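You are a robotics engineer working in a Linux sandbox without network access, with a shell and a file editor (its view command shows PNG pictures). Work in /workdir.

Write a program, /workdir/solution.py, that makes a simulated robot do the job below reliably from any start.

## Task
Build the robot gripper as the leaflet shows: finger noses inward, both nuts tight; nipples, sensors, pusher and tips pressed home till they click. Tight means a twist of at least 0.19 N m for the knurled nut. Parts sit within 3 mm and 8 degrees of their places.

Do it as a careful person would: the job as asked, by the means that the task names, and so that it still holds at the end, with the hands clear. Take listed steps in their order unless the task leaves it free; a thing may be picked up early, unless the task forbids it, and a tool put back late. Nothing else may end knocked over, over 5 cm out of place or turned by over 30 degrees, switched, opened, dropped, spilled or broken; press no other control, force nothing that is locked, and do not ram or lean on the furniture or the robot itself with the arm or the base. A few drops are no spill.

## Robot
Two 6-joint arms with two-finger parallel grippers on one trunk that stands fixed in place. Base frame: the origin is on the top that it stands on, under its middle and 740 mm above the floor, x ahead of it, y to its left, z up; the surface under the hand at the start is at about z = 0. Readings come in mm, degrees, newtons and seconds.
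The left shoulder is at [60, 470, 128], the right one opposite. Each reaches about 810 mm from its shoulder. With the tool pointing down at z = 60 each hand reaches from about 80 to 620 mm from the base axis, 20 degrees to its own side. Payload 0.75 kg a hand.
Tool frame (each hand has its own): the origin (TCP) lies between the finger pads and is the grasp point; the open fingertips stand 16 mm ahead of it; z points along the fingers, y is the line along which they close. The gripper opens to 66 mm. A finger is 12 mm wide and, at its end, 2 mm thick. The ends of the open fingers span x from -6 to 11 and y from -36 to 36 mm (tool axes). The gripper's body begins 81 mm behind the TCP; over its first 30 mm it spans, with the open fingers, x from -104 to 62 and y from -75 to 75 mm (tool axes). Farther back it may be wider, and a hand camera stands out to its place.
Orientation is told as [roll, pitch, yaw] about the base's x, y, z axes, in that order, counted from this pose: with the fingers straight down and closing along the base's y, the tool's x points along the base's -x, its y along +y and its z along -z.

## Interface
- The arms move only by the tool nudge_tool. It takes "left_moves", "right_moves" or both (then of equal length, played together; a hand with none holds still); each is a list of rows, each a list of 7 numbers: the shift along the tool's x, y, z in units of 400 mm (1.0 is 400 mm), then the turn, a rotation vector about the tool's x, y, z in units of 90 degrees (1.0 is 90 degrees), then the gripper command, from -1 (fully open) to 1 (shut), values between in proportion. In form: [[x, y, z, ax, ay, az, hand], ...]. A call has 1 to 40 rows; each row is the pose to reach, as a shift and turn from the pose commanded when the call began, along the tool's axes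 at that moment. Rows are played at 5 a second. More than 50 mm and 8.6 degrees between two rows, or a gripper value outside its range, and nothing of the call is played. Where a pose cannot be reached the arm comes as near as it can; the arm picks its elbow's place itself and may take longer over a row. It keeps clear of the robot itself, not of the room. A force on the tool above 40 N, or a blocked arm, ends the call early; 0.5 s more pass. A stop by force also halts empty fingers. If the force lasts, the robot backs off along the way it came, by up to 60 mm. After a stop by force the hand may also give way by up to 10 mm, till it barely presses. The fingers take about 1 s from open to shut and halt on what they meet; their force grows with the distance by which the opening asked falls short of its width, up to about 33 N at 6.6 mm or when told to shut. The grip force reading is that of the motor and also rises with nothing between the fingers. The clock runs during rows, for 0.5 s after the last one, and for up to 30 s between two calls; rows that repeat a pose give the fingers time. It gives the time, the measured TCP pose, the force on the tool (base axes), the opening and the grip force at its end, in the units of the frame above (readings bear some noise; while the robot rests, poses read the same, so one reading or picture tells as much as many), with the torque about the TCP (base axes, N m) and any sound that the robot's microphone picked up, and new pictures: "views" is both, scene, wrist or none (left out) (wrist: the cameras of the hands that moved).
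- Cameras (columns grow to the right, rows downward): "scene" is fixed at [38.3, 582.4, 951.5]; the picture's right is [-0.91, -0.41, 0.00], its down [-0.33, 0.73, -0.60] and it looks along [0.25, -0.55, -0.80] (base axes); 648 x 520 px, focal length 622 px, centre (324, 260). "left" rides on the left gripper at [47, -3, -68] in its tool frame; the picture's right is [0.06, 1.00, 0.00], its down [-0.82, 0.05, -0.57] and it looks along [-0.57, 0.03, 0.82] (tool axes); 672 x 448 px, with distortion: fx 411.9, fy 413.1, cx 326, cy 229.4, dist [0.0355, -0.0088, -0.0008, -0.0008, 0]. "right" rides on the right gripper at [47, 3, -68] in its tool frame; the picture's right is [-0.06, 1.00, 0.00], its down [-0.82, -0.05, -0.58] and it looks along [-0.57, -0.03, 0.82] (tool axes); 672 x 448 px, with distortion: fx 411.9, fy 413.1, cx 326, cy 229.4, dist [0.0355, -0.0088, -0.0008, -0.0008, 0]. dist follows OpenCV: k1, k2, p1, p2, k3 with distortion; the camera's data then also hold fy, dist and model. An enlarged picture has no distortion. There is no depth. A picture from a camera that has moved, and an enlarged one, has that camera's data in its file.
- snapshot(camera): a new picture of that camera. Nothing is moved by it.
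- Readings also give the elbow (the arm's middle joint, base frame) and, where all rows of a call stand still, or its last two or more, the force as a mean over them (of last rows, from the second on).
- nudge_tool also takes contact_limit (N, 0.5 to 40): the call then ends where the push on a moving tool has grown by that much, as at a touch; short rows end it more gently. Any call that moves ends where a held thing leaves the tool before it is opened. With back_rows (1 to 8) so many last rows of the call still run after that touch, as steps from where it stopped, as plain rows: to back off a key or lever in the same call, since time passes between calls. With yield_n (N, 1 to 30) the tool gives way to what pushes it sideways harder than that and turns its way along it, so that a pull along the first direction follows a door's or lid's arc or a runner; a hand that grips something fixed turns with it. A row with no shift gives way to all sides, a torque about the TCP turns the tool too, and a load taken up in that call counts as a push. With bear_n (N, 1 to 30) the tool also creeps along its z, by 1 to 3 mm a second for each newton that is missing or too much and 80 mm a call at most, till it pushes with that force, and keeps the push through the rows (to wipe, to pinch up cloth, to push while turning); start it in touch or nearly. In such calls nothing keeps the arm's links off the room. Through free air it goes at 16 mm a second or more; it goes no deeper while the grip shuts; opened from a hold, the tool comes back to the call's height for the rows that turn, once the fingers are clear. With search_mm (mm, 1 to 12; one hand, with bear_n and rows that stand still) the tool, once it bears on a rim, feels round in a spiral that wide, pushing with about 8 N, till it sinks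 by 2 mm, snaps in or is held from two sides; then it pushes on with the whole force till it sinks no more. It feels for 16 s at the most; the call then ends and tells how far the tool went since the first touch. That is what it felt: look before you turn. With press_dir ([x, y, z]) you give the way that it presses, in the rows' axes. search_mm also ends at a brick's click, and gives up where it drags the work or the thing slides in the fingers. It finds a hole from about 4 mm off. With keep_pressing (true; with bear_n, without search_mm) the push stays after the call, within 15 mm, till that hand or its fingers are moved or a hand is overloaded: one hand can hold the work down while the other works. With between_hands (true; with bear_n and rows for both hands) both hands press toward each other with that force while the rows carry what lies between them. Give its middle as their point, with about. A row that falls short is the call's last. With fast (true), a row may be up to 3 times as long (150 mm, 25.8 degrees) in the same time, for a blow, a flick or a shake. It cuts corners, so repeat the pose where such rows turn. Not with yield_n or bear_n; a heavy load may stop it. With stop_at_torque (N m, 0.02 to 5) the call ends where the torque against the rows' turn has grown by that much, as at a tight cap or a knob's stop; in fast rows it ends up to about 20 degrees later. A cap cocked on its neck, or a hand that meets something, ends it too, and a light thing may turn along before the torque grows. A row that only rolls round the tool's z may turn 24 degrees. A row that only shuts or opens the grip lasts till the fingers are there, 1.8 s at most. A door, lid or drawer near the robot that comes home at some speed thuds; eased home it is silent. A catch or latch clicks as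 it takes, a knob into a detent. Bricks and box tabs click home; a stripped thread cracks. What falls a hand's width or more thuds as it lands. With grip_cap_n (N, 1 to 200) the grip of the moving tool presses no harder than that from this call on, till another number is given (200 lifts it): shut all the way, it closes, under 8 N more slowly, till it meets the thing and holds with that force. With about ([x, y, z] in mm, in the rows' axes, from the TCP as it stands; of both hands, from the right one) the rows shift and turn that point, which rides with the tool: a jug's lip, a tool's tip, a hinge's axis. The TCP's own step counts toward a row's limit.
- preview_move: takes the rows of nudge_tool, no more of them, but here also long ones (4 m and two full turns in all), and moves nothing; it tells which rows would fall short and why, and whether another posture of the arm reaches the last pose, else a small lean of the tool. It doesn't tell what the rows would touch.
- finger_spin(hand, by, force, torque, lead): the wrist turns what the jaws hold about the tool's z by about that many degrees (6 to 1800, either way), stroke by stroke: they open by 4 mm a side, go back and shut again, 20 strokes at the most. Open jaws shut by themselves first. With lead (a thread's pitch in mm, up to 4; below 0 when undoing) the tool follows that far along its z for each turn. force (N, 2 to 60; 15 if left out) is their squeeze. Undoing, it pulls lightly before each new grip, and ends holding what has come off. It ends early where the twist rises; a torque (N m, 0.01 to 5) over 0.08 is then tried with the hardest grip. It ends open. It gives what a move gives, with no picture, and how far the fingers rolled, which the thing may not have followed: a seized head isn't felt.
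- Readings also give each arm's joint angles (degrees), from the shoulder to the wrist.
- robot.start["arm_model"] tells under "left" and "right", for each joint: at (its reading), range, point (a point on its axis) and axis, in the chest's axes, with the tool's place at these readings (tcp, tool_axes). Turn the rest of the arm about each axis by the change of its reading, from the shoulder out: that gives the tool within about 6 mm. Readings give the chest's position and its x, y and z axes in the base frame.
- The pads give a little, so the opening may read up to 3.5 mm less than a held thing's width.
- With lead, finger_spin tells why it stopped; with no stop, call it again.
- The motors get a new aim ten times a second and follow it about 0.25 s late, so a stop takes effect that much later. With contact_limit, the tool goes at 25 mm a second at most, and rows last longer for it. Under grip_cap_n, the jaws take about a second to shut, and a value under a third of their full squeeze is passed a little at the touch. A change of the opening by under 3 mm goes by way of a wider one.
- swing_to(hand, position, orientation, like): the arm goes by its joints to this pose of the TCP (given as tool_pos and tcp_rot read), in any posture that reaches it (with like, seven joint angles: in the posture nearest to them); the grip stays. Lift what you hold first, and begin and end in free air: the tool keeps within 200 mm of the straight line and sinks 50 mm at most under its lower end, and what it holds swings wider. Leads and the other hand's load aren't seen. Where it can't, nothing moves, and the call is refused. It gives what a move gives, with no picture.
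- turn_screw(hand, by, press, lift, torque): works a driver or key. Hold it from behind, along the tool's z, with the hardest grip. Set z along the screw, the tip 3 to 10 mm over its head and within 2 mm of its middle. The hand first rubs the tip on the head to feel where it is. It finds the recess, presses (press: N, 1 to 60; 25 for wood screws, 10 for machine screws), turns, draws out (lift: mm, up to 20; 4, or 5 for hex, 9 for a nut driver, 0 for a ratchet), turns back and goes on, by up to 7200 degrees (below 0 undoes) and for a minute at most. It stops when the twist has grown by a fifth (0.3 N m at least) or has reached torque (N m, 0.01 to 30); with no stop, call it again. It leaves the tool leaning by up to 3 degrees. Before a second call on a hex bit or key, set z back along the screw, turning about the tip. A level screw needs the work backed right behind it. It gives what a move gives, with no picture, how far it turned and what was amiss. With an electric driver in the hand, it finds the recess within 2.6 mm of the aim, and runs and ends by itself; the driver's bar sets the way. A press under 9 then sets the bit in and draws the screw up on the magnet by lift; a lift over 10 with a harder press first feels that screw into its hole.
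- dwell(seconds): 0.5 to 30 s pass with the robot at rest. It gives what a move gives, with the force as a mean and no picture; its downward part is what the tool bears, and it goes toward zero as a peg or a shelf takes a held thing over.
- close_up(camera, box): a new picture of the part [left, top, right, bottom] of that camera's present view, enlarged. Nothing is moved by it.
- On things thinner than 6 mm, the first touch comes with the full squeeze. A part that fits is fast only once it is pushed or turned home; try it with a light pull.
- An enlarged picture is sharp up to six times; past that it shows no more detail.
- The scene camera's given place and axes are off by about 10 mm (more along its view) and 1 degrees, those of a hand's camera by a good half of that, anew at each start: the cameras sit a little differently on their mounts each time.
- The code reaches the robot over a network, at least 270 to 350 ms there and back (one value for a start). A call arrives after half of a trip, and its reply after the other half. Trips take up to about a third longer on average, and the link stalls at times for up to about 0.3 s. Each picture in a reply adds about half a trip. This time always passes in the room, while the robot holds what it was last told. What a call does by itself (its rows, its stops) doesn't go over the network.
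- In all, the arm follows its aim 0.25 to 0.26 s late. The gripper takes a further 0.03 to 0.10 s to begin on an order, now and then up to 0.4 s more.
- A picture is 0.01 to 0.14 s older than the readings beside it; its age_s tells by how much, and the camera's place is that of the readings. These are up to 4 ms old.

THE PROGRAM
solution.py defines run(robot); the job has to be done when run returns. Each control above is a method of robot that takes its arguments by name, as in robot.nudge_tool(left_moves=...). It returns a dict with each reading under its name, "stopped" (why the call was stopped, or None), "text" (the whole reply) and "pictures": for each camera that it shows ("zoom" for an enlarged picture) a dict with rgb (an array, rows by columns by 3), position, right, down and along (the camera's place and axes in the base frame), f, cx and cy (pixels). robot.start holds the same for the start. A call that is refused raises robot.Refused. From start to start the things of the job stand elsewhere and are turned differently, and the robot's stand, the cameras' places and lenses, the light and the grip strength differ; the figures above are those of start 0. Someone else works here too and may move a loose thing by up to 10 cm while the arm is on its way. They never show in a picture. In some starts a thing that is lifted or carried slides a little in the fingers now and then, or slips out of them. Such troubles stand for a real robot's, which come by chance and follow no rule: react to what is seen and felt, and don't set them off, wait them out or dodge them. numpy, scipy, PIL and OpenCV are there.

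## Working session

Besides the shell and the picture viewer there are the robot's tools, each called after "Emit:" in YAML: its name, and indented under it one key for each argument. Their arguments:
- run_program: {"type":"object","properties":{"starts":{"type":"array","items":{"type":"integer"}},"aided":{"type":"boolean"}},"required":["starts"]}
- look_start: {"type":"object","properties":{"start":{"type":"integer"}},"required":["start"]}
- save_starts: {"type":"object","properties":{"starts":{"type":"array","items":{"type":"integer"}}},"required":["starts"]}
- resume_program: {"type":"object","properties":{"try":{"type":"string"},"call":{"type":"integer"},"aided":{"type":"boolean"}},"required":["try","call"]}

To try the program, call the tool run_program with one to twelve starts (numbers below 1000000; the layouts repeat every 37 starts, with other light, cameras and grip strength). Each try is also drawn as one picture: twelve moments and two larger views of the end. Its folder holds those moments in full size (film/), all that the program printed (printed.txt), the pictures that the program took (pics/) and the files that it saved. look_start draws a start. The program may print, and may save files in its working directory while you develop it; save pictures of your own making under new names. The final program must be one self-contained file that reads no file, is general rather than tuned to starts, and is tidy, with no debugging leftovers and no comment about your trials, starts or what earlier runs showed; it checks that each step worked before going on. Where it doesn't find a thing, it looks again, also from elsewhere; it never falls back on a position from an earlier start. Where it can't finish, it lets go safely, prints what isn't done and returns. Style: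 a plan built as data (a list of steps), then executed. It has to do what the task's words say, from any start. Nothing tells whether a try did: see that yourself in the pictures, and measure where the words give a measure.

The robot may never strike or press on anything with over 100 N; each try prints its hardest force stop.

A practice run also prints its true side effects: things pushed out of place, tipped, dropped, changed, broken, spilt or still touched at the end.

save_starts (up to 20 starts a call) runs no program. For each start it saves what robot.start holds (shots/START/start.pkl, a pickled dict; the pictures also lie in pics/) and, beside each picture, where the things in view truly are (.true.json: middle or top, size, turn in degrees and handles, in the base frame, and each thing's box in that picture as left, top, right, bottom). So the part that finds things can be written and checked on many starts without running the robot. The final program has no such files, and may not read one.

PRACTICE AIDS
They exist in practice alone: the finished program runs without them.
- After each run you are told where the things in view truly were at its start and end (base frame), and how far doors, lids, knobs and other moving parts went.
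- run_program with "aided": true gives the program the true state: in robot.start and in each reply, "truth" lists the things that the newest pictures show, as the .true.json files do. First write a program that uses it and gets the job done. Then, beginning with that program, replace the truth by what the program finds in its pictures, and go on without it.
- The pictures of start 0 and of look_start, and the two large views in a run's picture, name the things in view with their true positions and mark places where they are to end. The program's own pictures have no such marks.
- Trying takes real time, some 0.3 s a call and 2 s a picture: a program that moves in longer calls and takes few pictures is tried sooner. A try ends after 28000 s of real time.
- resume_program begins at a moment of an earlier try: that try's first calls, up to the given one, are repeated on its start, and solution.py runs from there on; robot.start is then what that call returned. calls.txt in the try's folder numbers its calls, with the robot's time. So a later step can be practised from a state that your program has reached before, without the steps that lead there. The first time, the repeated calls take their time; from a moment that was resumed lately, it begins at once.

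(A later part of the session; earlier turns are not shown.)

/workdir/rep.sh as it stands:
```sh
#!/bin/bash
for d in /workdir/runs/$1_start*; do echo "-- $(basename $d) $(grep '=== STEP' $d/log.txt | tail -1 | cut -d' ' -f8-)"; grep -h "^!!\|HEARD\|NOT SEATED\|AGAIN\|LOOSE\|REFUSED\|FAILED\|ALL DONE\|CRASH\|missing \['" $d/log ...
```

Emit:
run_program:
  starts: [71,108,89,92,94,96,98,99,100,78]
  aided: true

```text
start 71: the program ran to its end; ended at 2265 s after 1164 calls; force stops 0; side effects: none; picture: runs/068_start71/film.png
truly, at the start (base frame, mm): gripper flange middle [358.0, 128.0, 37.0], turned -87.0 degrees; dowel pin middle [141.0, 185.0, 15.0], turned 105.0 degrees; dowel pin middle [391.0, -5.0, 15.0], turned 58.0 degrees; orange cushion ring middle [230.0, -1.0, 5.0], turned 156.0 degrees; yellow housing middle [274.0, 331.0, 12.0], turned -95.0 degrees; piston middle [423.0, -237.0, 24.0], turned -106.0 degrees; blue guide plate middle [468.0, 370.0, 7.0], turned -85.0 degrees; jaw slide middle [494.0, 0.0, 18.0], turned 11.0 degrees; jaw slide middle [349.0, -216.0, 18.0], turned -29.0 degrees; black cover plate middle [454.0, 175.0, 5.0], turned -89.0 degrees; gripper finger middle [254.0, 138.0, 24.0], turned -86.0 degrees; gripper finger middle [536.0, -210.0, 24.0], turned -21.0 degrees; brass hose nipple middle [162.0, -35.0, 17.0], turned 10.0 degrees; brass hose nipple middle [467.0, -134.0, 17.0], turned -140.0 degrees; green sensor middle [373.0, -151.0, 18.0], turned -13.0 degrees; green sensor middle [300.0, -265.0, 18.0], turned -143.0 degrees
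truly, at the end (base frame, mm): gripper flange middle [342.0, 138.0, 37.0], turned -83.0 degrees; yellow housing middle [363.0, 141.0, 26.0], turned -82.0 degrees; blue guide plate middle [363.0, 141.0, 45.0], turned -82.0 degrees; jaw slide middle [358.0, 173.0, 60.0], turned -83.0 degrees; jaw slide middle [366.0, 108.0, 60.0], turned 97.0 degrees; black cover plate middle [363.0, 141.0, 56.0], turned -82.0 degrees; gripper finger middle [358.0, 169.0, 86.0], turned -83.0 degrees; gripper finger middle [366.0, 113.0, 86.0], turned 97.0 degrees; brass hose nipple middle [307.0, 154.0, 21.0], turned 38.0 degrees; brass hose nipple middle [313.0, 113.0, 21.0], turned -83.0 degrees; green sensor middle [302.0, 196.0, 22.0], turned 81.0 degrees; green sensor middle [318.0, 71.0, 22.0], turned -171.0 degrees; knurled nut middle [354.0, 214.0, 70.0], turned 22.0 degrees; knurled nut middle [373.0, 67.0, 70.0], turned 107.0 degrees; white pusher middle [362.0, 142.0, 72.0], turned 101.0 degrees; red finger tip middle [365.0, 120.0, 112.0], turned -109.0 degrees
mount housing: the housing is not where it was
tighten nut: stopped in row 3 (left hand): the held thing left the tool; the commanded pose is now the measured one
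tighten nut: twist of 0.27 N m
tighten nut: twist of 0.22 N m
tighten nut: twist of 0.21 N m
tighten nut: twist of 0.27 N m

start 108: the program ran to its end; ended at 1601 s after 766 calls; force stops 0; side effects: none; picture: runs/068_start108/film.png
truly, at the start (base frame, mm): gripper flange middle [358.0, 128.0, 37.0], turned -87.0 degrees; dowel pin middle [141.0, 185.0, 15.0], turned 105.0 degrees; dowel pin middle [391.0, -5.0, 15.0], turned 58.0 degrees; orange cushion ring middle [230.0, -1.0, 5.0], turned 156.0 degrees; yellow housing middle [274.0, 331.0, 12.0], turned -95.0 degrees; piston middle [423.0, -237.0, 24.0], turned -106.0 degrees; blue guide plate middle [468.0, 370.0, 7.0], turned -85.0 degrees; jaw slide middle [494.0, 0.0, 18.0], turned 11.0 degrees; jaw slide middle [349.0, -216.0, 18.0], turned -29.0 degrees; black cover plate middle [454.0, 175.0, 5.0], turned -89.0 degrees; gripper finger middle [254.0, 138.0, 24.0], turned -86.0 degrees; gripper finger middle [536.0, -210.0, 24.0], turned -21.0 degrees; brass hose nipple middle [162.0, -35.0, 17.0], turned 10.0 degrees; brass hose nipple middle [467.0, -134.0, 17.0], turned -140.0 degrees; green sensor middle [373.0, -151.0, 18.0], turned -13.0 degrees; green sensor middle [300.0, -265.0, 18.0], turned -143.0 degrees
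truly, at the end (base frame, mm): gripper flange middle [352.0, 134.0, 37.0], turned -88.0 degrees; yellow housing middle [374.0, 134.0, 26.0], turned -88.0 degrees; piston middle [374.0, 134.0, 48.0], turned -34.0 degrees; blue guide plate middle [373.0, 134.0, 45.0], turned -88.0 degrees; jaw slide middle [374.0, 102.0, 60.0], turned 91.0 degrees; black cover plate middle [374.0, 134.0, 56.0], turned -88.0 degrees; gripper finger middle [372.0, 163.0, 86.0], turned -88.0 degrees; gripper finger middle [375.0, 106.0, 86.0], turned 91.0 degrees; brass hose nipple middle [319.0, 154.0, 21.0], turned 32.0 degrees; brass hose nipple middle [320.0, 112.0, 21.0], turned -28.0 degrees; green sensor middle [318.0, 196.0, 22.0], turned 73.0 degrees; green sensor middle [322.0, 70.0, 22.0], turned 171.0 degrees; knurled nut middle [371.0, 209.0, 70.0], turned 23.0 degrees; knurled nut middle [376.0, 61.0, 70.0], turned -30.0 degrees; white pusher middle [374.0, 134.0, 72.0], turned 86.0 degrees; red finger tip middle [375.0, 113.0, 112.0], turned -104.0 degrees
tighten nut: twist of 0.34 N m
tighten nut: twist of 0.36 N m

start 89: the program ran to its end; ended at 2827 s after 2605 calls; force stops 0; side effects: none; picture: runs/068_start89/film.png
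truly, at the start (base frame, mm): gripper flange middle [243.0, 39.0, 37.0], turned 6.0 degrees; dowel pin middle [399.0, -420.0, 15.0], turned 108.0 degrees; dowel pin middle [314.0, -54.0, 15.0], turned -37.0 degrees; orange cushion ring middle [455.0, -374.0, 5.0], turned 171.0 degrees; yellow housing middle [171.0, 306.0, 12.0], turned -152.0 degrees; piston middle [210.0, -295.0, 24.0], turned 129.0 degrees; blue guide plate middle [317.0, 286.0, 7.0], turned -99.0 degrees; jaw slide middle [433.0, -23.0, 18.0], turned -81.0 degrees; jaw slide middle [285.0, -260.0, 18.0], turned -105.0 degrees; black cover plate middle [424.0, 197.0, 5.0], turned 68.0 degrees; gripper finger middle [473.0, -303.0, 24.0], turned 72.0 degrees; gripper finger middle [425.0, 72.0, 24.0], turned -79.0 degrees; brass hose nipple middle [361.0, -97.0, 17.0], turned -85.0 degrees; brass hose nipple middle [217.0, 129.0, 17.0], turned 40.0 degrees; green sensor middle [378.0, -273.0, 18.0], turned 115.0 degrees; green sensor middle [315.0, 136.0, 18.0], turned -118.0 degrees
truly, at the end (base frame, mm): gripper flange middle [241.0, 42.0, 37.0], turned 4.0 degrees; yellow housing middle [239.0, 63.0, 26.0], turned -176.0 degrees; blue guide plate middle [239.0, 64.0, 45.0], turned 4.0 degrees; jaw slide middle [206.0, 62.0, 60.0], turned 4.0 degrees; jaw slide middle [272.0, 67.0, 60.0], turned 4.0 degrees; black cover plate middle [239.0, 64.0, 56.0], turned -176.0 degrees; gripper finger middle [473.0, -303.0, 24.0], turned 72.0 degrees; gripper finger middle [425.0, 72.0, 24.0], turned -79.0 degrees; brass hose nipple middle [264.0, 11.0, 21.0], turned -55.0 degrees; brass hose nipple middle [223.0, 8.0, 21.0], turned 63.0 degrees; green sensor middle [306.0, 14.0, 22.0], turned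 141.0 degrees; green sensor middle [181.0, 5.0, 22.0], turned -115.0 degrees; knurled nut middle [305.0, -259.0, 9.0], turned 150.0 degrees; knurled nut middle [166.0, 58.0, 70.0], turned 126.0 degrees; white pusher middle [239.0, 63.0, 72.0], turned 174.0 degrees; red finger tip middle [406.0, -153.0, 10.0], turned 139.0 degrees
mount housing: the housing is not where it was
mount piston: the part slipped out of the fingers
mount nut: the part slipped out of the fingers
mount nut: the part slipped out of the fingers
tighten nut: twist of 0.37 N m
mount nut: no nut is there to be taken
mount nut: no nut is there to be taken
mount nut: no nut is there to be taken
mount nut: no nut is there to be taken
mount nut: no nut is there to be taken
mount nut: no nut is there to be taken
mount nut: no nut is there to be taken
mount nut: no nut is there to be taken
mount nut: no nut is there to be taken
mount nut: no nut is there to be taken
mount nut: no nut is there to be taken
mount nut: no nut is there to be taken

start 92: the program ran to its end; ended at 1349 s after 662 calls; force stops 0; side effects: none; picture: runs/068_start92/film.png
truly, at the start (base frame, mm): gripper flange middle [303.0, -1.0, 37.0], turned -93.0 degrees; dowel pin middle [613.0, -380.0, 15.0], turned -152.0 degrees; dowel pin middle [189.0, -151.0, 15.0], turned 9.0 degrees; orange cushion ring middle [122.0, -71.0, 5.0], turned -88.0 degrees; yellow housing middle [488.0, 393.0, 12.0], turned -139.0 degrees; piston middle [248.0, -427.0, 24.0], turned 80.0 degrees; blue guide plate middle [351.0, 208.0, 7.0], turned -64.0 degrees; jaw slide middle [202.0, 119.0, 18.0], turned -140.0 degrees; jaw slide middle [414.0, -233.0, 18.0], turned -2.0 degrees; black cover plate middle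 [470.0, 154.0, 5.0], turned 96.0 degrees; gripper finger middle [628.0, -315.0, 24.0], turned 159.0 degrees; gripper finger middle [472.0, -136.0, 24.0], turned 140.0 degrees; brass hose nipple middle [387.0, -110.0, 17.0], turned 53.0 degrees; brass hose nipple middle [327.0, -404.0, 17.0], turned -4.0 degrees; green sensor middle [549.0, -281.0, 18.0], turned -99.0 degrees; green sensor middle [395.0, 74.0, 18.0], turned 44.0 degrees
truly, at the end (base frame, mm): gripper flange middle [300.0, 0.0, 37.0], turned -93.0 degrees; yellow housing middle [322.0, -1.0, 26.0], turned -93.0 degrees; blue guide plate middle [322.0, -1.0, 45.0], turned 87.0 degrees; jaw slide middle [324.0, 32.0, 60.0], turned -93.0 degrees; black cover plate middle [322.0, -2.0, 56.0], turned 88.0 degrees; gripper finger middle [321.0, -30.0, 86.0], turned 87.0 degrees; gripper finger middle [324.0, 28.0, 86.0], turned -93.0 degrees; brass hose nipple middle [269.0, 23.0, 21.0], turned 88.0 degrees; brass hose nipple middle [267.0, -19.0, 21.0], turned 27.0 degrees; green sensor middle [265.0, -61.0, 22.0], turned 24.0 degrees; green sensor middle [271.0, 64.0, 22.0], turned 57.0 degrees; knurled nut middle [319.0, -75.0, 70.0], turned 167.0 degrees; knurled nut middle [325.0, 73.0, 70.0], turned -81.0 degrees; white pusher middle [323.0, -1.0, 72.0], turned -22.0 degrees; red finger tip middle [323.0, 21.0, 112.0], turned 67.0 degrees; red finger tip middle [321.0, -23.0, 112.0], turned -165.0 degrees
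mount slide: the slide is not where it was
tighten nut: twist of 0.34 N m
tighten nut: twist of 0.35 N m

start 94: the program ran to its end; ended at 1808 s after 844 calls; force stops 0; side effects: none; picture: runs/068_start94/film.png
truly, at the start (base frame, mm): gripper flange middle [364.0, 112.0, 37.0], turned -92.0 degrees; dowel pin middle [199.0, -24.0, 15.0], turned 34.0 degrees; dowel pin middle [326.0, -169.0, 15.0], turned 116.0 degrees; yellow housing middle [152.0, 198.0, 12.0], turned -60.0 degrees; piston middle [428.0, -136.0, 24.0], turned -106.0 degrees; blue guide plate middle [291.0, 334.0, 7.0], turned 110.0 degrees; jaw slide middle [492.0, 169.0, 18.0], turned 39.0 degrees; jaw slide middle [135.0, -164.0, 18.0], turned -44.0 degrees; black cover plate middle [445.0, 431.0, 5.0], turned 104.0 degrees; gripper finger middle [505.0, -237.0, 24.0], turned -165.0 degrees; gripper finger middle [211.0, 61.0, 24.0], turned -156.0 degrees; brass hose nipple middle [155.0, 26.0, 17.0], turned 144.0 degrees; brass hose nipple middle [270.0, -204.0, 17.0], turned -148.0 degrees; green sensor middle [358.0, -316.0, 18.0], turned 20.0 degrees; green sensor middle [477.0, -79.0, 18.0], turned 125.0 degrees; knurled nut middle [479.0, -38.0, 9.0], turned -75.0 degrees
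truly, at the end (base frame, mm): gripper flange middle [358.0, 117.0, 37.0], turned -92.0 degrees; yellow housing middle [380.0, 116.0, 26.0], turned -92.0 degrees; blue guide plate middle [379.0, 116.0, 45.0], turned 88.0 degrees; jaw slide middle [381.0, 150.0, 60.0], turned 88.0 degrees; jaw slide middle [378.0, 84.0, 60.0], turned 88.0 degrees; black cover plate middle [380.0, 117.0, 56.0], turned 88.0 degrees; gripper finger middle [378.0, 89.0, 86.0], turned 88.0 degrees; gripper finger middle [381.0, 145.0, 86.0], turned -92.0 degrees; brass hose nipple middle [327.0, 140.0, 21.0], turned -153.0 degrees; brass hose nipple middle [325.0, 98.0, 21.0], turned -93.0 degrees; green sensor middle [323.0, 56.0, 22.0], turned -46.0 degrees; green sensor middle [329.0, 182.0, 22.0], turned 169.0 degrees; knurled nut middle [383.0, 190.0, 70.0], turned -46.0 degrees; knurled nut middle [377.0, 43.0, 70.0], turned -99.0 degrees; white pusher middle [379.0, 116.0, 72.0], turned 17.0 degrees; red finger tip middle [381.0, 138.0, 112.0], turned 64.0 degrees
tighten nut: twist of 0.38 N m
tighten nut: twist of 0.34 N m

start 96: the program ran to its end; ended at 1522 s after 881 calls; force stops 0; side effects: none; picture: runs/068_start96/film.png
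truly, at the start (base frame, mm): gripper flange middle [289.0, 25.0, 37.0], turned -82.0 degrees; dowel pin middle [194.0, 84.0, 15.0], turned -64.0 degrees; dowel pin middle [307.0, -194.0, 15.0], turned -84.0 degrees; orange cushion ring middle [183.0, -385.0, 5.0], turned 62.0 degrees; yellow housing middle [290.0, 231.0, 12.0], turned 72.0 degrees; piston middle [428.0, 108.0, 24.0], turned -149.0 degrees; blue guide plate middle [146.0, 275.0, 7.0], turned 76.0 degrees; jaw slide middle [273.0, -490.0, 18.0], turned -151.0 degrees; jaw slide middle [135.0, 22.0, 18.0], turned -132.0 degrees; black cover plate middle [441.0, 294.0, 5.0], turned -84.0 degrees; gripper finger middle [474.0, -213.0, 24.0], turned 170.0 degrees; gripper finger middle [301.0, -318.0, 24.0], turned 24.0 degrees; brass hose nipple middle [142.0, -36.0, 17.0], turned -12.0 degrees; brass hose nipple middle [394.0, -347.0, 17.0], turned 89.0 degrees; green sensor middle [548.0, -175.0, 18.0], turned -121.0 degrees; green sensor middle [464.0, -360.0, 18.0], turned -79.0 degrees
truly, at the end (base frame, mm): gripper flange middle [285.0, 22.0, 37.0], turned -84.0 degrees; yellow housing middle [307.0, 25.0, 26.0], turned 96.0 degrees; blue guide plate middle [307.0, 24.0, 45.0], turned 96.0 degrees; jaw slide middle [303.0, 57.0, 60.0], turned -84.0 degrees; black cover plate middle [306.0, 24.0, 56.0], turned -84.0 degrees; gripper finger middle [303.0, 53.0, 86.0], turned -84.0 degrees; gripper finger middle [309.0, -5.0, 86.0], turned 96.0 degrees; brass hose nipple middle [255.0, -2.0, 21.0], turned 97.0 degrees; brass hose nipple middle [251.0, 39.0, 21.0], turned 156.0 degrees; green sensor middle [247.0, 81.0, 22.0], turned -147.0 degrees; green sensor middle [260.0, -44.0, 22.0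], turned -62.0 degrees; knurled nut middle [299.0, 98.0, 70.0], turned 100.0 degrees; knurled nut middle [315.0, -49.0, 70.0], turned -7.0 degrees; red finger tip middle [308.0, 2.0, 112.0], turned -103.0 degrees; red finger tip middle [304.0, 46.0, 112.0], turned -77.0 degrees; pin holder middle [240.0, -195.0, 8.0], turned -90.0 degrees
mount nipple: the nipple is not where it was
tighten nut: twist of 0.34 N m
tighten nut: twist of 0.33 N m

start 98: the program ran to its end; ended at 2414 s after 1209 calls; force stops 0; side effects: none; picture: runs/068_start98/film.png
truly, at the start (base frame, mm): gripper flange middle [392.0, 6.0, 37.0], turned -11.0 degrees; dowel pin middle [137.0, -348.0, 15.0], turned 36.0 degrees; dowel pin middle [410.0, -278.0, 15.0], turned 63.0 degrees; orange cushion ring middle [369.0, -119.0, 5.0], turned -32.0 degrees; yellow housing middle [109.0, 253.0, 12.0], turned 106.0 degrees; piston middle [411.0, -197.0, 24.0], turned 84.0 degrees; blue guide plate middle [302.0, 317.0, 7.0], turned -109.0 degrees; jaw slide middle [311.0, -279.0, 18.0], turned -79.0 degrees; jaw slide middle [169.0, 71.0, 18.0], turned 106.0 degrees; black cover plate middle [417.0, 363.0, 5.0], turned -92.0 degrees; gripper finger middle [85.0, -144.0, 24.0], turned -102.0 degrees; gripper finger middle [441.0, 167.0, 24.0], turned 88.0 degrees; brass hose nipple middle [513.0, -189.0, 17.0], turned 139.0 degrees; brass hose nipple middle [362.0, -320.0, 17.0], turned -75.0 degrees; green sensor middle [365.0, 102.0, 18.0], turned -113.0 degrees; green sensor middle [218.0, 191.0, 18.0], turned 142.0 degrees
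truly, at the end (base frame, mm): gripper flange middle [348.0, 63.0, 37.0], turned 13.0 degrees; yellow housing middle [343.0, 85.0, 26.0], turned -167.0 degrees; blue guide plate middle [342.0, 85.0, 45.0], turned 13.0 degrees; black cover plate middle [342.0, 85.0, 56.0], turned 13.0 degrees; gripper finger middle [370.0, 90.0, 86.0], turned -166.0 degrees; gripper finger middle [315.0, 77.0, 86.0], turned 13.0 degrees; brass hose nipple middle [334.0, 27.0, 21.0], turned 133.0 degrees; brass hose nipple middle [375.0, 36.0, 21.0], turned -46.0 degrees; green sensor middle [294.0, 17.0, 22.0], turned -96.0 degrees; green sensor middle [416.0, 46.0, 22.0], turned -73.0 degrees; knurled nut middle [271.0, 67.0, 70.0], turned 26.0 degrees; knurled nut middle [415.0, 101.0, 70.0], turned -103.0 degrees; white pusher middle [343.0, 85.0, 72.0], turned 121.0 degrees; red finger tip middle [362.0, 89.0, 112.0], turned -115.0 degrees; red finger tip middle [322.0, 79.0, 112.0], turned 52.0 degrees; pin holder middle [290.0, -145.0, 8.0], turned -90.0 degrees
mount nut: the part slipped out of the fingers
mount nut: the nut is not in its place
tighten nut: twist of 0.26 N m
mount nut: the nut is not where it was
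tighten nut: twist of 0.27 N m

start 99: the program ran to its end; ended at 1971 s after 1014 calls; force stops 0; side effects: none; picture: runs/068_start99/film.png
truly, at the start (base frame, mm): gripper flange middle [256.0, 168.0, 37.0], turned -178.0 degrees; dowel pin middle [143.0, -288.0, 15.0], turned -89.0 degrees; dowel pin middle [361.0, -427.0, 15.0], turned 149.0 degrees; orange cushion ring middle [132.0, -98.0, 5.0], turned -1.0 degrees; yellow housing middle [58.0, 282.0, 12.0], turned 4.0 degrees; piston middle [468.0, -454.0, 24.0], turned -31.0 degrees; blue guide plate middle [287.0, 365.0, 7.0], turned -112.0 degrees; jaw slide middle [439.0, -43.0, 18.0], turned 33.0 degrees; jaw slide middle [202.0, -22.0, 18.0], turned 52.0 degrees; black cover plate middle [461.0, 208.0, 5.0], turned 96.0 degrees; gripper finger middle [328.0, -38.0, 24.0], turned 48.0 degrees; gripper finger middle [371.0, 27.0, 24.0], turned 133.0 degrees; brass hose nipple middle [230.0, -83.0, 17.0], turned -34.0 degrees; brass hose nipple middle [338.0, -139.0, 17.0], turned -60.0 degrees; green sensor middle [117.0, 60.0, 18.0], turned 139.0 degrees; green sensor middle [266.0, 76.0, 18.0], turned 77.0 degrees
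truly, at the end (base frame, mm): gripper flange middle [251.0, 180.0, 37.0], turned -177.0 degrees; yellow housing middle [251.0, 158.0, 26.0], turned -177.0 degrees; piston middle [252.0, 158.0, 48.0], turned 152.0 degrees; blue guide plate middle [252.0, 158.0, 45.0], turned 3.0 degrees; jaw slide middle [285.0, 160.0, 60.0], turned 3.0 degrees; black cover plate middle [251.0, 158.0, 56.0], turned -177.0 degrees; gripper finger middle [223.0, 157.0, 86.0], turned 3.0 degrees; gripper finger middle [280.0, 159.0, 86.0], turned -177.0 degrees; brass hose nipple middle [270.0, 213.0, 21.0], turned 3.0 degrees; brass hose nipple middle [228.0, 211.0, 21.0], turned -117.0 degrees; green sensor middle [312.0, 215.0, 22.0], turned 91.0 degrees; knurled nut middle [178.0, 154.0, 70.0], turned 159.0 degrees; knurled nut middle [326.0, 161.0, 70.0], turned -30.0 degrees; white pusher middle [252.0, 158.0, 72.0], turned 34.0 degrees; red finger tip middle [231.0, 158.0, 112.0], turned -58.0 degrees; red finger tip middle [272.0, 159.0, 112.0], turned 113.0 degrees
mount ring: the ring is not where it was
tighten nut: twist of 0.30 N m
tighten nut: twist of 0.27 N m
mount tip: no tip is there to be taken

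start 100: the program ran to its end; ended at 1883 s after 954 calls; force stops 0; side effects: none; picture: runs/068_start100/film.png
truly, at the start (base frame, mm): gripper flange middle [352.0, 97.0, 37.0], turned -98.0 degrees; dowel pin middle [205.0, -355.0, 15.0], turned 81.0 degrees; dowel pin middle [301.0, -330.0, 15.0], turned -121.0 degrees; orange cushion ring middle [178.0, 79.0, 5.0], turned 124.0 degrees; yellow housing middle [120.0, 192.0, 12.0], turned 153.0 degrees; piston middle [490.0, 87.0, 24.0], turned 109.0 degrees; blue guide plate middle [307.0, 394.0, 7.0], turned -74.0 degrees; jaw slide middle [298.0, -231.0, 18.0], turned -93.0 degrees; jaw slide middle [173.0, -265.0, 18.0], turned 49.0 degrees; black cover plate middle [412.0, 345.0, 5.0], turned -78.0 degrees; gripper finger middle [454.0, -223.0, 24.0], turned 69.0 degrees; gripper finger middle [488.0, -84.0, 24.0], turned -25.0 degrees; brass hose nipple middle [255.0, 141.0, 17.0], turned 84.0 degrees; brass hose nipple middle [386.0, -42.0, 17.0], turned -29.0 degrees; green sensor middle [446.0, 97.0, 18.0], turned 164.0 degrees; green sensor middle [222.0, 54.0, 18.0], turned 113.0 degrees
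truly, at the end (base frame, mm): gripper flange middle [336.0, 110.0, 37.0], turned -101.0 degrees; yellow housing middle [358.0, 107.0, 26.0], turned 80.0 degrees; blue guide plate middle [357.0, 107.0, 45.0], turned -101.0 degrees; black cover plate middle [357.0, 107.0, 56.0], turned -101.0 degrees; gripper finger middle [352.0, 80.0, 86.0], turned 79.0 degrees; gripper finger middle [362.0, 136.0, 86.0], turned -101.0 degrees; brass hose nipple middle [309.0, 137.0, 21.0], turned 79.0 degrees; brass hose nipple middle [301.0, 95.0, 21.0], turned -41.0 degrees; green sensor middle [316.0, 178.0, 22.0], turned 155.0 degrees; green sensor middle [293.0, 54.0, 22.0], turned 132.0 degrees; knurled nut middle [371.0, 179.0, 70.0], turned -141.0 degrees; knurled nut middle [344.0, 33.0, 70.0], turned -62.0 degrees; white pusher middle [358.0, 107.0, 72.0], turned -30.0 degrees; red finger tip middle [353.0, 87.0, 112.0], turned 65.0 degrees; red finger tip middle [361.0, 128.0, 113.0], turned 85.0 degrees; pin holder middle [290.0, -95.0, 8.0], turned -90.0 degrees
mount ring: the ring is not where it was
mount pusher: no pusher is there to be taken
tighten nut: twist of 0.34 N m
tighten nut: twist of 0.34 N m

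start 78: the program ran to its end; ended at 2803 s after 1623 calls; force stops 1, the hardest at 40 N; side effects: none; picture: runs/068_start78/film.png
truly, at the start (base frame, mm): gripper flange middle [384.0, 128.0, 37.0], turned -70.0 degrees; dowel pin middle [117.0, -135.0, 15.0], turned 163.0 degrees; dowel pin middle [297.0, -250.0, 15.0], turned 180.0 degrees; orange cushion ring middle [184.0, -318.0, 5.0], turned -7.0 degrees; yellow housing middle [219.0, 212.0, 12.0], turned -104.0 degrees; piston middle [338.0, -252.0, 24.0], turned 27.0 degrees; blue guide plate middle [281.0, 443.0, 7.0], turned -13.0 degrees; jaw slide middle [289.0, -371.0, 18.0], turned -41.0 degrees; jaw slide middle [85.0, 36.0, 18.0], turned 131.0 degrees; black cover plate middle [498.0, 420.0, 5.0], turned -132.0 degrees; gripper finger middle [147.0, -50.0, 24.0], turned -124.0 degrees; gripper finger middle [153.0, 86.0, 24.0], turned 150.0 degrees; brass hose nipple middle [200.0, -19.0, 17.0], turned 166.0 degrees; green sensor middle [227.0, 45.0, 18.0], turned 54.0 degrees; green sensor middle [326.0, -180.0, 18.0], turned 106.0 degrees; knurled nut middle [389.0, -180.0, 9.0], turned 19.0 degrees
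truly, at the end (base frame, mm): gripper flange middle [378.0, 134.0, 37.0], turned -70.0 degrees; yellow housing middle [399.0, 141.0, 26.0], turned -70.0 degrees; blue guide plate middle [398.0, 142.0, 45.0], turned -70.0 degrees; jaw slide middle [410.0, 111.0, 60.0], turned -69.0 degrees; black cover plate middle [398.0, 142.0, 56.0], turned 110.0 degrees; gripper finger middle [170.0, -47.0, 24.0], turned -75.0 degrees; gripper finger middle [388.0, 169.0, 86.0], turned -70.0 degrees; brass hose nipple middle [356.0, 103.0, 21.0], turned -129.0 degrees; brass hose nipple middle [341.0, 143.0, 21.0], turned -70.0 degrees; green sensor middle [326.0, 182.0, 22.0], turned 118.0 degrees; green sensor middle [370.0, 64.0, 22.0], turned -120.0 degrees; knurled nut middle [425.0, 72.0, 70.0], turned 52.0 degrees; knurled nut middle [373.0, 211.0, 70.0], turned -155.0 degrees; white pusher middle [399.0, 141.0, 72.0], turned 105.0 degrees; red finger tip middle [497.0, -230.0, 10.0], turned -11.0 degrees; red finger tip middle [488.0, -276.0, 10.0], turned -124.0 degrees
mount slide: the slide is not where it was
mount slide: the part slipped out of the fingers
tighten nut: twist of 0.33 N m
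tighten nut: twist of 0.33 N m
mount finger: the part slipped out of the fingers
mount finger: stopped in row 5 (left hand): the force on the tool passed its limit at 40 N (the readings are from after the stop); the commanded pose is now the measured one
mount finger: the finger is not where it was
mount finger: the finger is not where it was
mount finger: the finger is not where it was
mount finger: the finger is not where it was
mount finger: the finger is not where it was
mount finger: the finger is not where it was
mount finger: the finger is not where it was
mount finger: the finger is not where it was
mount finger: the finger is not where it was
mount finger: the finger is not where it was
mount finger: the finger is not where it was
mount finger: the fingers missed the finger
```

```bash
cd /workdir && cp final_v1.py solution.py; ./rep.sh 068
```

```text
-- 068_start100 call 929 t 1826.2
!! 143 the ring is not where it was [175.85 73.62 59.05] 300.3
NOT SEATED [-0.35 0.24 2.44]
NOT SEATED [0.87 0.17 9.21]
!! 485 no pusher is there to be taken [365.39 93.46 106.26] 906.5
NOT SEATED [-0.04 4.59 7.93]
ALL DONE []
-- 068_start108 call 743 t 1554.1
ALL DONE []
-- 068_start71 call 1140 t 2211.2
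!! 239 the housing is not where it was [275.63 329.03 67.75] 482.4
!! 561 stopped in row 3 (left hand): the held thing left the tool; the commanded pose is now the measured one 
ALL DONE []
-- 068_start78 call 1570 t 2742.0
!! 389 the slide is not where it was [207.06 226.45 70.03] 696.4
!! 424 the part slipped out of the fingers [ 291.45 -369.2 69.27] 770.3
!! 879 the part slipped out of the fingers [389. 166. 119.56] 1649.3
!! 953 stopped in row 5 (left hand): the force on the tool passed its limit at 40 N (the readings are from aft
!! 1061 the finger is not where it was [ 216.25 -552.61 74.16] 2180.1
!! 1127 the finger is not where it was [ 217.35 -543.77 86.43] 2279.3
!! 1173 the finger is not where it was [ 216.09 -547.91 75.5 ] 2327.2
!! 1224 the finger is not where it was [ 221.22 -544.1 84.42] 2375.7
!! 1274 the finger is not where it was [ 215.82 -544.5 87.31] 2427.0
!! 1333 the finger is not where it was [ 214.09 -556.87 72.47] 2480.0
!! 1384 the finger is not where it was [ 216.51 -552.17 74.59] 2533.6
!! 1435 the finger is not where it was [ 224.6 -543.33 81.01] 2586.2
!! 1486 the finger is not where it was [ 220.98 -543.49 85.19] 2640.5
!! 1532 the finger is not where it was [ 217.07 -544.4 86.85] 2693.0
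-- 068_start89 call 2605 t 2746.0
!! 201 the housing is not where it was [175.56 305.04 68.8 ] 420.4
!! 595 the part slipped out of the fingers [ 205.16 -296.05 72.32] 685.2
!! 783 the part slipped out of the fingers [ 73.07 -55.66 59.92] 1018.5
!! 865 the part slipped out of the fingers [ 117.06 -252.99 198.99] 1117.4
!! 1405 no nut is there to be taken [169.85 57.41 127.85] 1617.5
!! 1516 no nut is there to be taken [212.55 143.73 233.75] 1722.7
!! 1624 no nut is there to be taken [259.1 43.63 233.94] 1820.6
!! 1733 no nut is there to be taken [258.65 -43.04 233.33] 1918.6
!! 1842 no nut is there to be taken [259.2 43.73 233.83] 2020.1
!! 1951 no nut is there to be taken [258.83 -43.25 234.1 ] 2126.6
!! 2060 no nut is there to be taken [258.79 44.13 233.46] 2233.1
!! 2169 no nut is there to be taken [258.54 -43.46 233.56] 2337.0
!! 2278 no nut is there to be taken [259.2 43.64 233.62] 2435.9
!! 2387 no nut is there to be taken [258.44 -43.25 233.88] 2531.6
-- 068_start92 call 639 t 1300.2
!! 289 the slide is not where it was [ 421.47 -230.46 70.54] 590.6
ALL DONE []
-- 068_start94 call 820 t 1753.2
NOT SEATED [ 2.25 -1.67 6.98]
ALL DONE []
-- 068_start96 call 859 t 1472.9
!! 106 the nipple is not where it was [143.9 -38.78 71.09] 220.3
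NOT SEATED [ 0.73 -1.77 7.63]
ALL DONE []
-- 068_start98 call 1182 t 2363.2
NOT SEATED [-0.09 0.09 -0.42]
NOT SEATED [-2.31 -4.37 35. ]
!! 512 the part slipped out of the fingers [166.21 -39.87 64.7 ] 1036.5
!! 544 the nut is not in its place [283.15 46.27 134.72] 1104.8
NOT SEATED [ 2.06 -0.78 7.44]
!! 850 the nut is not where it was [539.74 -54.94 58.73] 1698.0
ALL DONE []
-- 068_start99 call 990 t 1920.5
SURVEY missing ['tip'] 74 [('guide', array([289., 361.]), 0.0), ('cover', array([460., 200.]), 0.0), ('flange'
!! 175 the ring is not where it was [288.76 24.13 57.54] 345.0
!! 928 no tip is there to be taken [268.36 155.27 162. ] 1784.6
ALL DONE []
```

```bash
cd /workdir && awk '/=== STEP 16/{f=1} f' runs/068_start89/log.txt | grep -v " ran \|wrung\|  stack\| miss \[.*\]$\|seated nut" | cut -c1-200 | head -90
```

```text
=== STEP 16 mount nut try 1 call 730 t 974.0
## 776 nut 0 [ 65. -48.] right [ 302. -264.] cost 9.3 lean 35 joints [ 75. 16. 120. 54. 38. 78.] [ 20. 16. 120. 35. 65. 44.]
779 seen nut 0.88 0.86 88 [ 1.59 -1.69 0.26 -0.02 -0.01 0.01]
781 r at part miss [-0.5 -1.8 -1.2] [-0.5 0.2 -0.2] F [-0.5, -0.8, 3.4] open 39.9
782 r shut miss [-0.1 -1.3 -1.3] [-0.2 -0. -0.2] F [0.0, 0.5, 2.1] open 24.7
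!! 783 the part slipped out of the fingers [ 73.07 -55.66 59.92] 1018.5
=== STEP 16 mount nut try 2 call 783 t 1018.5
793 looked round [] [('nut', array([ 118., -257.]), 0), ('nut', array([ 68., -45.]), 0), ('flange', array([242., 35.]), 0)]
## 841 nut 0 [ 68. -45.] right [ 302. -264.] cost 9.3 lean 35 joints [ 74. 16. 119. 54. 38. 78.] [ 20. 16. 120. 35. 65. 44.]
843 seen nut 0.85 0.83 87 [ 0.45 -1.5 0.49 -0.01 -0.01 -1.3 ]
845 r at part miss [-0.8 -1.1 -1.8] [-0.2 0. -0.2] F [-0.7, -1.0, 2.0] open 39.9
846 r shut miss [-0.4 -2.3 -3. ] [-0.4 -0.1 0.2] F [-1.1, -3.6, 1.2] open 24.3
847 held 0.82 94 [ 0.13 -0.2 -0.2 0.14 0.12 0. ]
850 held 0.83 94 [-0.01 0.01 -0.15 -0. 0. -0. ]
852 r on table miss [-0.8 0.4 1. ] [ 0.1 -0.2 0.2] F [2.0, -1.5, 6.7] open 24.3
853 r on table miss [-0.8 0.5 0.9] [ 0.2 -0.1 0. ] F [2.9, -1.6, 9.2] open 24.3
854 r on table miss [-0.8 0.6 0.9] [ 0.2 -0.1 -0.1] F [-0.3, -1.9, 9.2] open 24.3
856 r open pos [ 308.7 -270.1 18.1] F [1.6, 2.0, -1.2] open 41.4
857 seen nut 0.65 0.59 88 [-0.8 0.4 0.42 -0. -0. 0.11]
=== STEP 16 mount nut try 3 call 857 t 1100.6
## 857 nut 0 [ 118. -257.] right direct cost 2.9 lean 0 joints [ 75. -9. 144. 0. 45. -3.] [ 79. 38. 59. 0. 83. -137.]
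860 seen nut 0.86 0.84 113 [ 0.21 -0.42 0.04 0.02 0. 0.02]
862 r at part miss [-0.6 0.1 0.2] [-0.5 -0.4 -0.1] F [1.0, 0.8, 3.4] open 39.9
863 r shut miss [-0.5 0.5 -0.1] [-0.4 -0.4 -0.2] F [2.5, 2.7, 5.4] open 25.1
864 held 0.91 100 [ 0.13 0.23 0.49 -0.31 -0.18 -0. ]
!! 865 the part slipped out of the fingers [ 117.06 -252.99 198.99] 1117.4
=== STEP 16 mount nut try 4 call 865 t 1117.4
874 looked round [] [('nut', array([ 82., -241.]), 180), ('nut', array([ -35., -398.]), 46), ('flange', array([242., 35.]), 0)]
## 1006 nut 180 [ 82. -241.] right [ 386. -420.] cost 14.6 lean 44 joints [ 49. 8. 142. 45. 62. 31.] [ -18. 19. 122. 50. 67. -119.]
1008 seen nut 0.73 0.72 151 [ 0.34 -0.25 0.56 0.01 0.02 -0.28]
1010 r at part miss [-0.1 -0.1 -0.3] [ 0.1 0.3 -0.1] F [0.6, 1.4, 3.3] open 39.9
1011 r shut miss [ 0.4 -0.1 -0.8] [ 0.2 0. -0.2] F [2.0, 0.8, 3.6] open 24.7
1012 held 0.77 182 [-0.22 -0.1 -0.67 -0.14 0.3 -0. ]
1015 held 0.79 181 [ 0.28 0.09 0.46 0.12 -1. -0. ]
1017 r on table miss [0.5 0.1 0.8] [ 0.1 -0.2 0.1] F [-0.2, -1.1, 7.4] open 24.7
1018 r on table miss [0.6 0.6 0.7] [ 0.4 -0.3 -0.3] F [3.1, -5.1, 7.3] open 24.7
1019 r on table miss [0.8 0.9 0.7] [ 0.4 -0.3 -0.5] F [1.0, -2.0, 8.8] open 24.7
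1021 r open pos [ 387.1 -425.9 23.7] F [-1.9, -0.9, 1.5] open 41.0
1022 seen nut 0.69 0.55 109 [ 2.99 3.74 0.19 -0. 0. -2.34]
=== STEP 16 mount nut try 5 call 1022 t 1245.6
## 1154 nut 90 [ 383. -416.] right [ 326. -372.] cost 5.9 lean 44 joints [ 28. 27. 104. -30. 83. 148.] [ -6. 20. 122. 37. 74. 32.]
1157 seen nut 0.87 0.82 92 [-3.05 0.14 0.23 -0. 0.07 2. ]
1159 r at part miss [-0.3 0.3 0.2] [-0.3 0.4 0. ] F [0.5, -0.5, 2.5] open 40.3
1160 r shut miss [ 0. -0.1 -0.6] [-0.3 0.1 0.3] F [3.3, 1.7, 2.3] open 25.1
1161 held 0.89 107 [-0.98 -0.02 0.87 -0.25 0.8 -0. ]
1164 held 0.89 108 [ 0.09 0.08 0.38 0.27 -0.98 -0. ]
1166 r on table miss [-0.7 0.5 1. ] [ 0. -0.1 0.1] F [1.9, -2.5, 7.9] open 25.1
1167 r on table miss [-0.6 0.6 0.9] [ 0. -0.1 0.1] F [2.0, -3.2, 9.6] open 25.1
1168 r on table miss [-0.7 0.8 0.9] [ 0. 0. -0.2] F [2.6, -4.0, 12.3] open 25.1
1170 r open pos [ 331.1 -378.8 16.2] F [5.3, -0.6, -1.6] open 42.2
1171 seen nut 0.72 0.64 112 [ 1.22 0.07 0.73 0.01 -0.02 0.09]
=== STEP 16 mount nut try 6 call 1171 t 1352.0
## 1171 nut 0 [ 325. -371.] right direct cost 2.8 lean 0 joints [ 20. 1. 132. 0. 47. 5.] [ 79. 38. 59. 0. 83. -137.]
1174 seen nut 0.82 0.76 113 [-0.03 0.12 0.16 -0.02 -0. 0.01]
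1176 r at part miss [ 0.2 0.7 -0.4] [-0.2 -0.3 -0.2] F [1.2, -0.4, 3.5] open 39.9
1177 r shut miss [ 0.7 0.7 -0.9] [-0.2 -0.5 -0.2] F [5.4, 0.2, 4.4] open 24.3
1178 held 0.91 97 [-0.01 0.1 0.7 0.18 0.13 0. ]
1181 held 0.93 97 [-0.07 -0.3 0.21 -0.21 0.07 -0. ]
1181 stack 0.82 0.73 211 [-0.22 0.72 -0.34 -0.06 -0.16 0.21]
1182 held 0.94 97 [ 0.01 -0.03 0.02 -0.12 0.02 0. ]
1182 stack 0.87 0.81 327 [-0.08 -0.42 -0.53 -0.14 -0.17 -0.02]
1183 r level 7 miss [-0. 0.1 -1.2] [-0.2 -0.2 0.1] F [0.6, 2.4, 3.4] open 24.3
1184 r level 3 miss [-0. -0.3 -1.4] [-0.2 -0.2 0.2] F [1.7, 2.8, 2.1] open 24.3
1185 r level -4 miss [0.3 0.2 0.9] [-0.1 -0.4 0.2] F [1.8, 2.0, 2.5] open 24.3
1186 r down miss [ 0.8 -0.3 0.2] [-0.3 -0.5 0.1] F [3.1, 7.9, 9.5] open 24.3
1187 r pressed 3 miss [ 0.8 -0.4 0.1] [-0.2 -0.5 0.1] F [-1.1, -4.4, 5.5] open 24.3
1187 held 0.95 97 [-0.01 0.06 -0.01 -0.01 0.16 -0. ]
SEATED 0 [ 0.83 -0.37 0.12]
1189 r open pos [163.5 47.8 88.3] F [0.6, -1.9, -1.6] open 41.4
1190 stack 0.85 0.77 438 [ 0.36 -0.35 -0.56 -0.01 0.04 -0.33]
=== STEP 17 tighten nut try 1 call 1190 t 1389.5
## 1192 tighten left -142.2150689415727 137.7849310584273 [ -76. 19. 92. 0. 70. -140.]
1196 stack 0.71 0.63 941 [-0.09 0.82 0.45 -0.04 0.01 0.16]
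miss [ -1.39 1.75 -35.8 ]
1199 l at part miss [-1. 0.4 0.6] [ 0.1 -0.2 0. ] F [1.9, -1.4, 2.4] open 40.3
1203 stack 0.67 0.64 961 [-0.01 0.79 -0.15 0.04 -0.27 -0.03]
miss [ 2.46 -0.25 1.57]
1206 l at part miss [-1.6 -0.7 0.1] [-0.1 0. -0.1] F [1.2, -2.7, 2.3] open 40.3
1210 stack 0.66 0.63 945 [ 0.22 0.25 -0.53 0.14 -0.28 -0.04]
miss [ 2.43 -0.92 4.04]
1213 l at part miss [-0.2 -0.7 0.5] [ 0.1 -0.2 -0. ] F [1.3, -0.9, 2.4] open 39.5
1217 stack 0.63 0.54 964 [-0.56 0.09 0.64 -0.04 -0.2 -0.49]
miss [1.98 0.05 1.4 ]
1220 l at part miss [-0.2 -0.7 0.2] [ 0.1 0. -0.2] F [0.7, -0.9, 3.6] open 39.9
1224 stack 0.67 0.64 946 [ 0.1 0.25 0.19 0.12 -0.34 0.06]
miss [2.29 0.29 2.16]
1227 l at part miss [ 0.5 0.8 -0.9] [0.1 0.1 0. ] F [0.9, -3.6, 2.3] open 39.9
1231 stack 0.68 0.61 974 [-0.83 0.85 0.29 -0.01 0.07 -0.82]
miss [-0.54 0.67 2.04]
1235 stack 0.69 0.64 917 [ 0.18 0.78 -0.16 0.15 -0.15 0.08]
```

```bash
cd /workdir && awk '/=== STEP 20/{f=1} f' runs/068_start78/log.txt | cut -c1-220 | head -90
```

```text
=== STEP 20 mount finger try 1 call 863 t 1616.0
## 863 finger 0 [158. 85.] left direct cost 2.3 lean 0 joints [-76. 16. 105. 0. 59. 43.] [-42. 19. 87. 0. 74. -63.]
866 seen finger 0.75 0.7 245 [-0.24 0.46 -0.68 -0.18 0.02 -1.18]
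868 l at part miss [ 0.2 -0. -0.6] [0.1 0.3 0. ] F [-0.2, -1.2, 2.4] open 46.7
869 l shut miss [-0. 0.5 -0.7] [0.3 0.4 0. ] F [-2.6, 5.5, 2.2] open 32.0
870 held 0.87 315 [ 0.08 -1.2 -1.33 -0.96 -0.66 0.26]
873 held 0.58 315 [ 0.24 0.31 0.17 0.37 -0.24 -0.37] SLID 0.82 324 [ 0.25 0.73 -8.8 1.14 -0.33 -0.43]
873 stack 0.65 0.57 487 [ 0.95 -0.36 -0.04 -0.24 0.18 0. ]
873 base 0.95 56 [ 1.1 0.39 0.01 -0.37 0.3 -0.06]
874 held 0.85 323 [-0.04 0.05 -0.19 -0.02 0.03 -0. ]
874 stack 0.69 0.5 547 [ 0.38 -0.28 0.24 -0.38 0.04 -0.14]
874 base 0.82 14 [ 1. 0.46 0. -0.33 0.43 -0.13]
875 l level 7 miss [-0. 0.2 -1.3] [0.2 0. 0.3] F [2.3, -2.8, 3.3] open 32.0
876 l level 3 miss [-0.1 0.7 -1.5] [ 0.1 -0. 0.3] F [2.9, -2.3, 2.9] open 32.0
877 l level -4 miss [-0.6 -0.5 1. ] [-0.3 0.3 -0.2] F [-1.1, 0.0, 1.4] open 32.0
878 l down miss [-1. 0.2 1.3] [-0.2 0.3 -0.1] F [1.1, -1.2, 2.0] open 32.0
!! 879 the part slipped out of the fingers [389. 166. 119.56] 1649.3
=== STEP 20 mount finger try 2 call 879 t 1649.3
883 TRUTH odd finger [387. 169. 86.] yaw -69.0 tilt 0
889 looked round ['finger'] [('finger', array([151., -45.]), 0), ('flange', array([378., 136.]), 0)]
897 looked round ['finger'] [('finger', array([151., -45.]), 0), ('flange', array([378., 136.]), 0)]
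906 looked round ['finger'] [('finger', array([151., -45.]), 0), ('flange', array([378., 136.]), 0)]
916 looked round ['finger'] [('finger', array([151., -45.]), 0), ('flange', array([378., 136.]), 0)]
924 looked round ['finger'] [('finger', array([151., -45.]), 0), ('flange', array([378., 136.]), 0)]
932 looked round ['finger'] [('finger', array([151., -45.]), 0), ('flange', array([378., 136.]), 0)]
940 looked round ['finger'] [('finger', array([151., -45.]), 0), ('flange', array([378., 136.]), 0)]
## 940 finger 0 [151. -45.] left direct cost 2.3 lean 0 joints [-80. 40. 67. 0. 73. 43.] [-42. 20. 88. 0. 72. 27.]
943 seen finger 0.77 0.69 237 [ 0.31 0.66 -0.91 0.02 0.13 -0.28]
945 l at part miss [ 0.2 0.1 -0.2] [ 0.1 -0.1 -0.2] F [0.8, 0.4, 1.6] open 38.0
946 l shut miss [-0. 0.2 -1.4] [ 0.1 -0.1 -0.2] F [1.2, 3.1, 3.7] open 23.0
947 held 0.88 272 [-0.17 0.1 -0.89 0.11 0.4 0.33]
950 held 0.81 277 [ 0.01 -0.09 0.46 -0.1 -1.09 -0.32] SLID 0.88 272 [ 0.09 0.03 -0.09 0. -0.08 -0.11]
950 stack 0.72 0.7 360 [-0.04 0.71 -0.82 0.34 -0.12 0.48]
950 base 0.42 75 [ 0.12 -0.21 0.02 -0.23 0.46 -0.27]
951 held 0.63 286 [ 0.78 -0.18 0.08 -0.37 -3.12 -0.11]
951 stack 0.72 0.69 382 [ 0.29 0.3 -0.56 0.35 -0.09 0.04]
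951 base 0.38 58 [-1.65 -1.4 0.02 1.48 -2. -0.41]
952 l level 7 miss [ 3.1 -3.6 19.5] [-1.9 -1.6 -0. ] F [-11.3, 10.2, 27.6] open 23.0
!! 953 stopped in row 5 (left hand): the force on the tool passed its limit at 40 N (the readings are from after the stop); the commanded pose is now the measured one [391.06 169.76 139.45] 1909.7
=== STEP 20 mount finger try 3 call 953 t 1909.7
956 held 0.44 283 [-0.28 -0.28 1.33 -0.35 0.35 -0.17] SLID 0.55 274 [-1.58 -0.22 2.82 -0.32 2.78 -0.3 ]
958 l on table miss [ 0.3 -0.7 3.1] [-0.9 -0.2 -0.3] F [2.0, -11.0, 0.6] open 23.0
959 l on table miss [ 0.3 -0.8 3.1] [-1.5 -0.4 -0.4] F [3.2, -11.8, 1.7] open 23.0
960 l on table miss [ 0.2 -0.6 2.9] [-0.6 -0.1 -0. ] F [-1.0, 11.6, 6.7] open 23.0
962 l open pos [171.2 -40.5 34.6] F [0.5, 0.2, 1.0] open 40.0
963 TRUTH odd finger [170. -47. 24.] yaw -75.0 tilt 0
963 seen finger 0.78 0.75 241 [ 5.96 0.24 -0.62 -0.02 0.12 0.07]
972 looked round ['finger'] [('finger', array([172., -42.]), 0), ('flange', array([379., 137.]), 0)]
980 looked round ['finger'] [('finger', array([172., -42.]), 0), ('flange', array([379., 137.]), 0)]
990 looked round ['finger'] [('finger', array([172., -42.]), 0), ('flange', array([379., 137.]), 0)]
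999 looked round ['finger'] [('finger', array([172., -42.]), 0), ('flange', array([379., 137.]), 0)]
1007 looked round ['finger'] [('finger', array([172., -42.]), 0), ('flange', array([379., 137.]), 0)]
1015 looked round ['finger'] [('finger', array([172., -42.]), 0), ('flange', array([379., 137.]), 0)]
1023 looked round [] [('finger', array([ 374., -546.]), 162), ('finger', array([ 216., -549.]), 0), ('flange', array([379., 137.]), 0)]
## 1059 finger 0 [ 216. -549.] right [170. -36.] cost 6.2 lean 12 joints [-39. -16. 148. 12. 55. 46.] [ 77. 34. 79. -3. 79. -12.]
1061 seen finger 0.3 0.18 119 [-4.99 -6.36 0. 0.02 -0.02 2.88]
!! 1061 the finger is not where it was [ 216.25 -552.61 74.16] 2180.1
=== STEP 20 mount finger try 4 call 1061 t 2180.1
forget finger [ 374. -546.] [0.13 0.58]
1070 looked round ['finger'] [('finger', array([ 216., -548.]), 0), ('flange', array([379., 137.]), 0)]
1078 looked round [] [('finger', array([ 216., -548.]), 0), ('finger', array([169., -43.]), 162), ('flange', array([379., 137.]), 0)]
## 1125 finger 0 [ 216. -548.] right [242. 36.] cost 6.5 lean 0 joints [-25. -23. 150. 0. 53. -22.] [ 70. 41. 63. 0. 77. -110.]
1127 seen finger 0.22 0.13 250 [ 0.91 -0.9 0.06 0. -0.02 12.9 ]
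!! 1127 the finger is not where it was [ 217.35 -543.77 86.43] 2279.3
=== STEP 20 mount finger try 5 call 1127 t 2279.3
1136 looked round [] [('finger', array([169., -43.]), 162), ('finger', array([ 216., -548.]), 0), ('flange', array([379., 137.]), 0)]
## 1171 finger 0 [ 216. -548.] right [218. 72.] cost 7.0 lean 12 joints [ -38. -16. 149. 12. 55. -132.] [75. 40. 67. -3. 61. 16.]
1173 seen finger 0.25 0.15 313 [-1.07 1.09 -0.03 -0.01 -0.01 3.21]
!! 1173 the finger is not where it was [ 216.09 -547.91 75.5 ] 2327.2
=== STEP 20 mount finger try 6 call 1173 t 2327.2
1182 looked round [] [('finger', array([169., -43.]), 162), ('finger', array([ 216., -548.]), 0), ('flange', array([379., 137.]), 0)]
## 1222 finger 0 [ 216. -548.] right [218. 72.] cost 7.3 lean 24 joints [-18. -4. 137. -6. 70. -12.] [ 80. 35. 76. -23. 55. -119.]
1224 seen finger 0.4 0.16 177 [ -6.68 -3.68 0. -0.04 -0.01 -10.12]
!! 1224 the finger is not where it was [ 221.22 -544.1 84.42] 2375.7
=== STEP 20 mount finger try 7 call 1224 t 2375.7
1233 looked round [] [('finger', array([169., -43.]), 162), ('finger', array([ 216., -548.]), 0), ('flange', array([379., 137.]), 0)]
## 1272 finger 0 [ 216. -548.] right [242. 36.] cost 7.5 lean 12 joints [-21. -15. 144. -4. 62. 164.] [71. 33. 77. -3. 58. 12.]
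1274 seen finger 0.18 0.11 193 [-6.13 -0.6 0.03 -0.01 -0.04 12.33]
!! 1274 the finger is not where it was [ 215.82 -544.5 87.31] 2427.0
=== STEP 20 mount finger try 8 call 1274 t 2427.0
1283 looked round [] [('finger', array([169., -43.]), 162), ('finger', array([ 215., -548.]), 0), ('flange', array([379., 137.]), 0)]
## 1331 finger 0 [ 215. -548.] right [242. 36.] cost 8.3 lean 35 joints [-53. 0. 141. 23. 69. 25.] [57. 44. 68. 36. 74. 75.]
1333 seen finger 0.25 0.17 102 [-4.58 -2.88 -0.01 0.01 -0.01 6.33]
!! 1333 the finger is not where it was [ 214.09 -556.87 72.47] 2480.0
=== STEP 20 mount finger try 9 call 1333 t 2480.0
1342 looked round [] [('finger', array([169., -43.]), 162), ('finger', array([ 216., -548.]), 0), ('flange', array([379., 137.]), 0)]
## 1382 finger 0 [ 216. -548.] right [218. 72.] cost 9.2 lean 35 joints [ -53. -1. 141. 23. 70. -154.] [ 64. 36. 82. 39. 49. -79.]
1384 seen finger 0.07 0.04 181 [-1.58 2.75 -0.06 -0.01 -0. 7.76]
!! 1384 the finger is not where it was [ 216.51 -552.17 74.59] 2533.6
=== STEP 20 mount finger try 10 call 1384 t 2533.6
```

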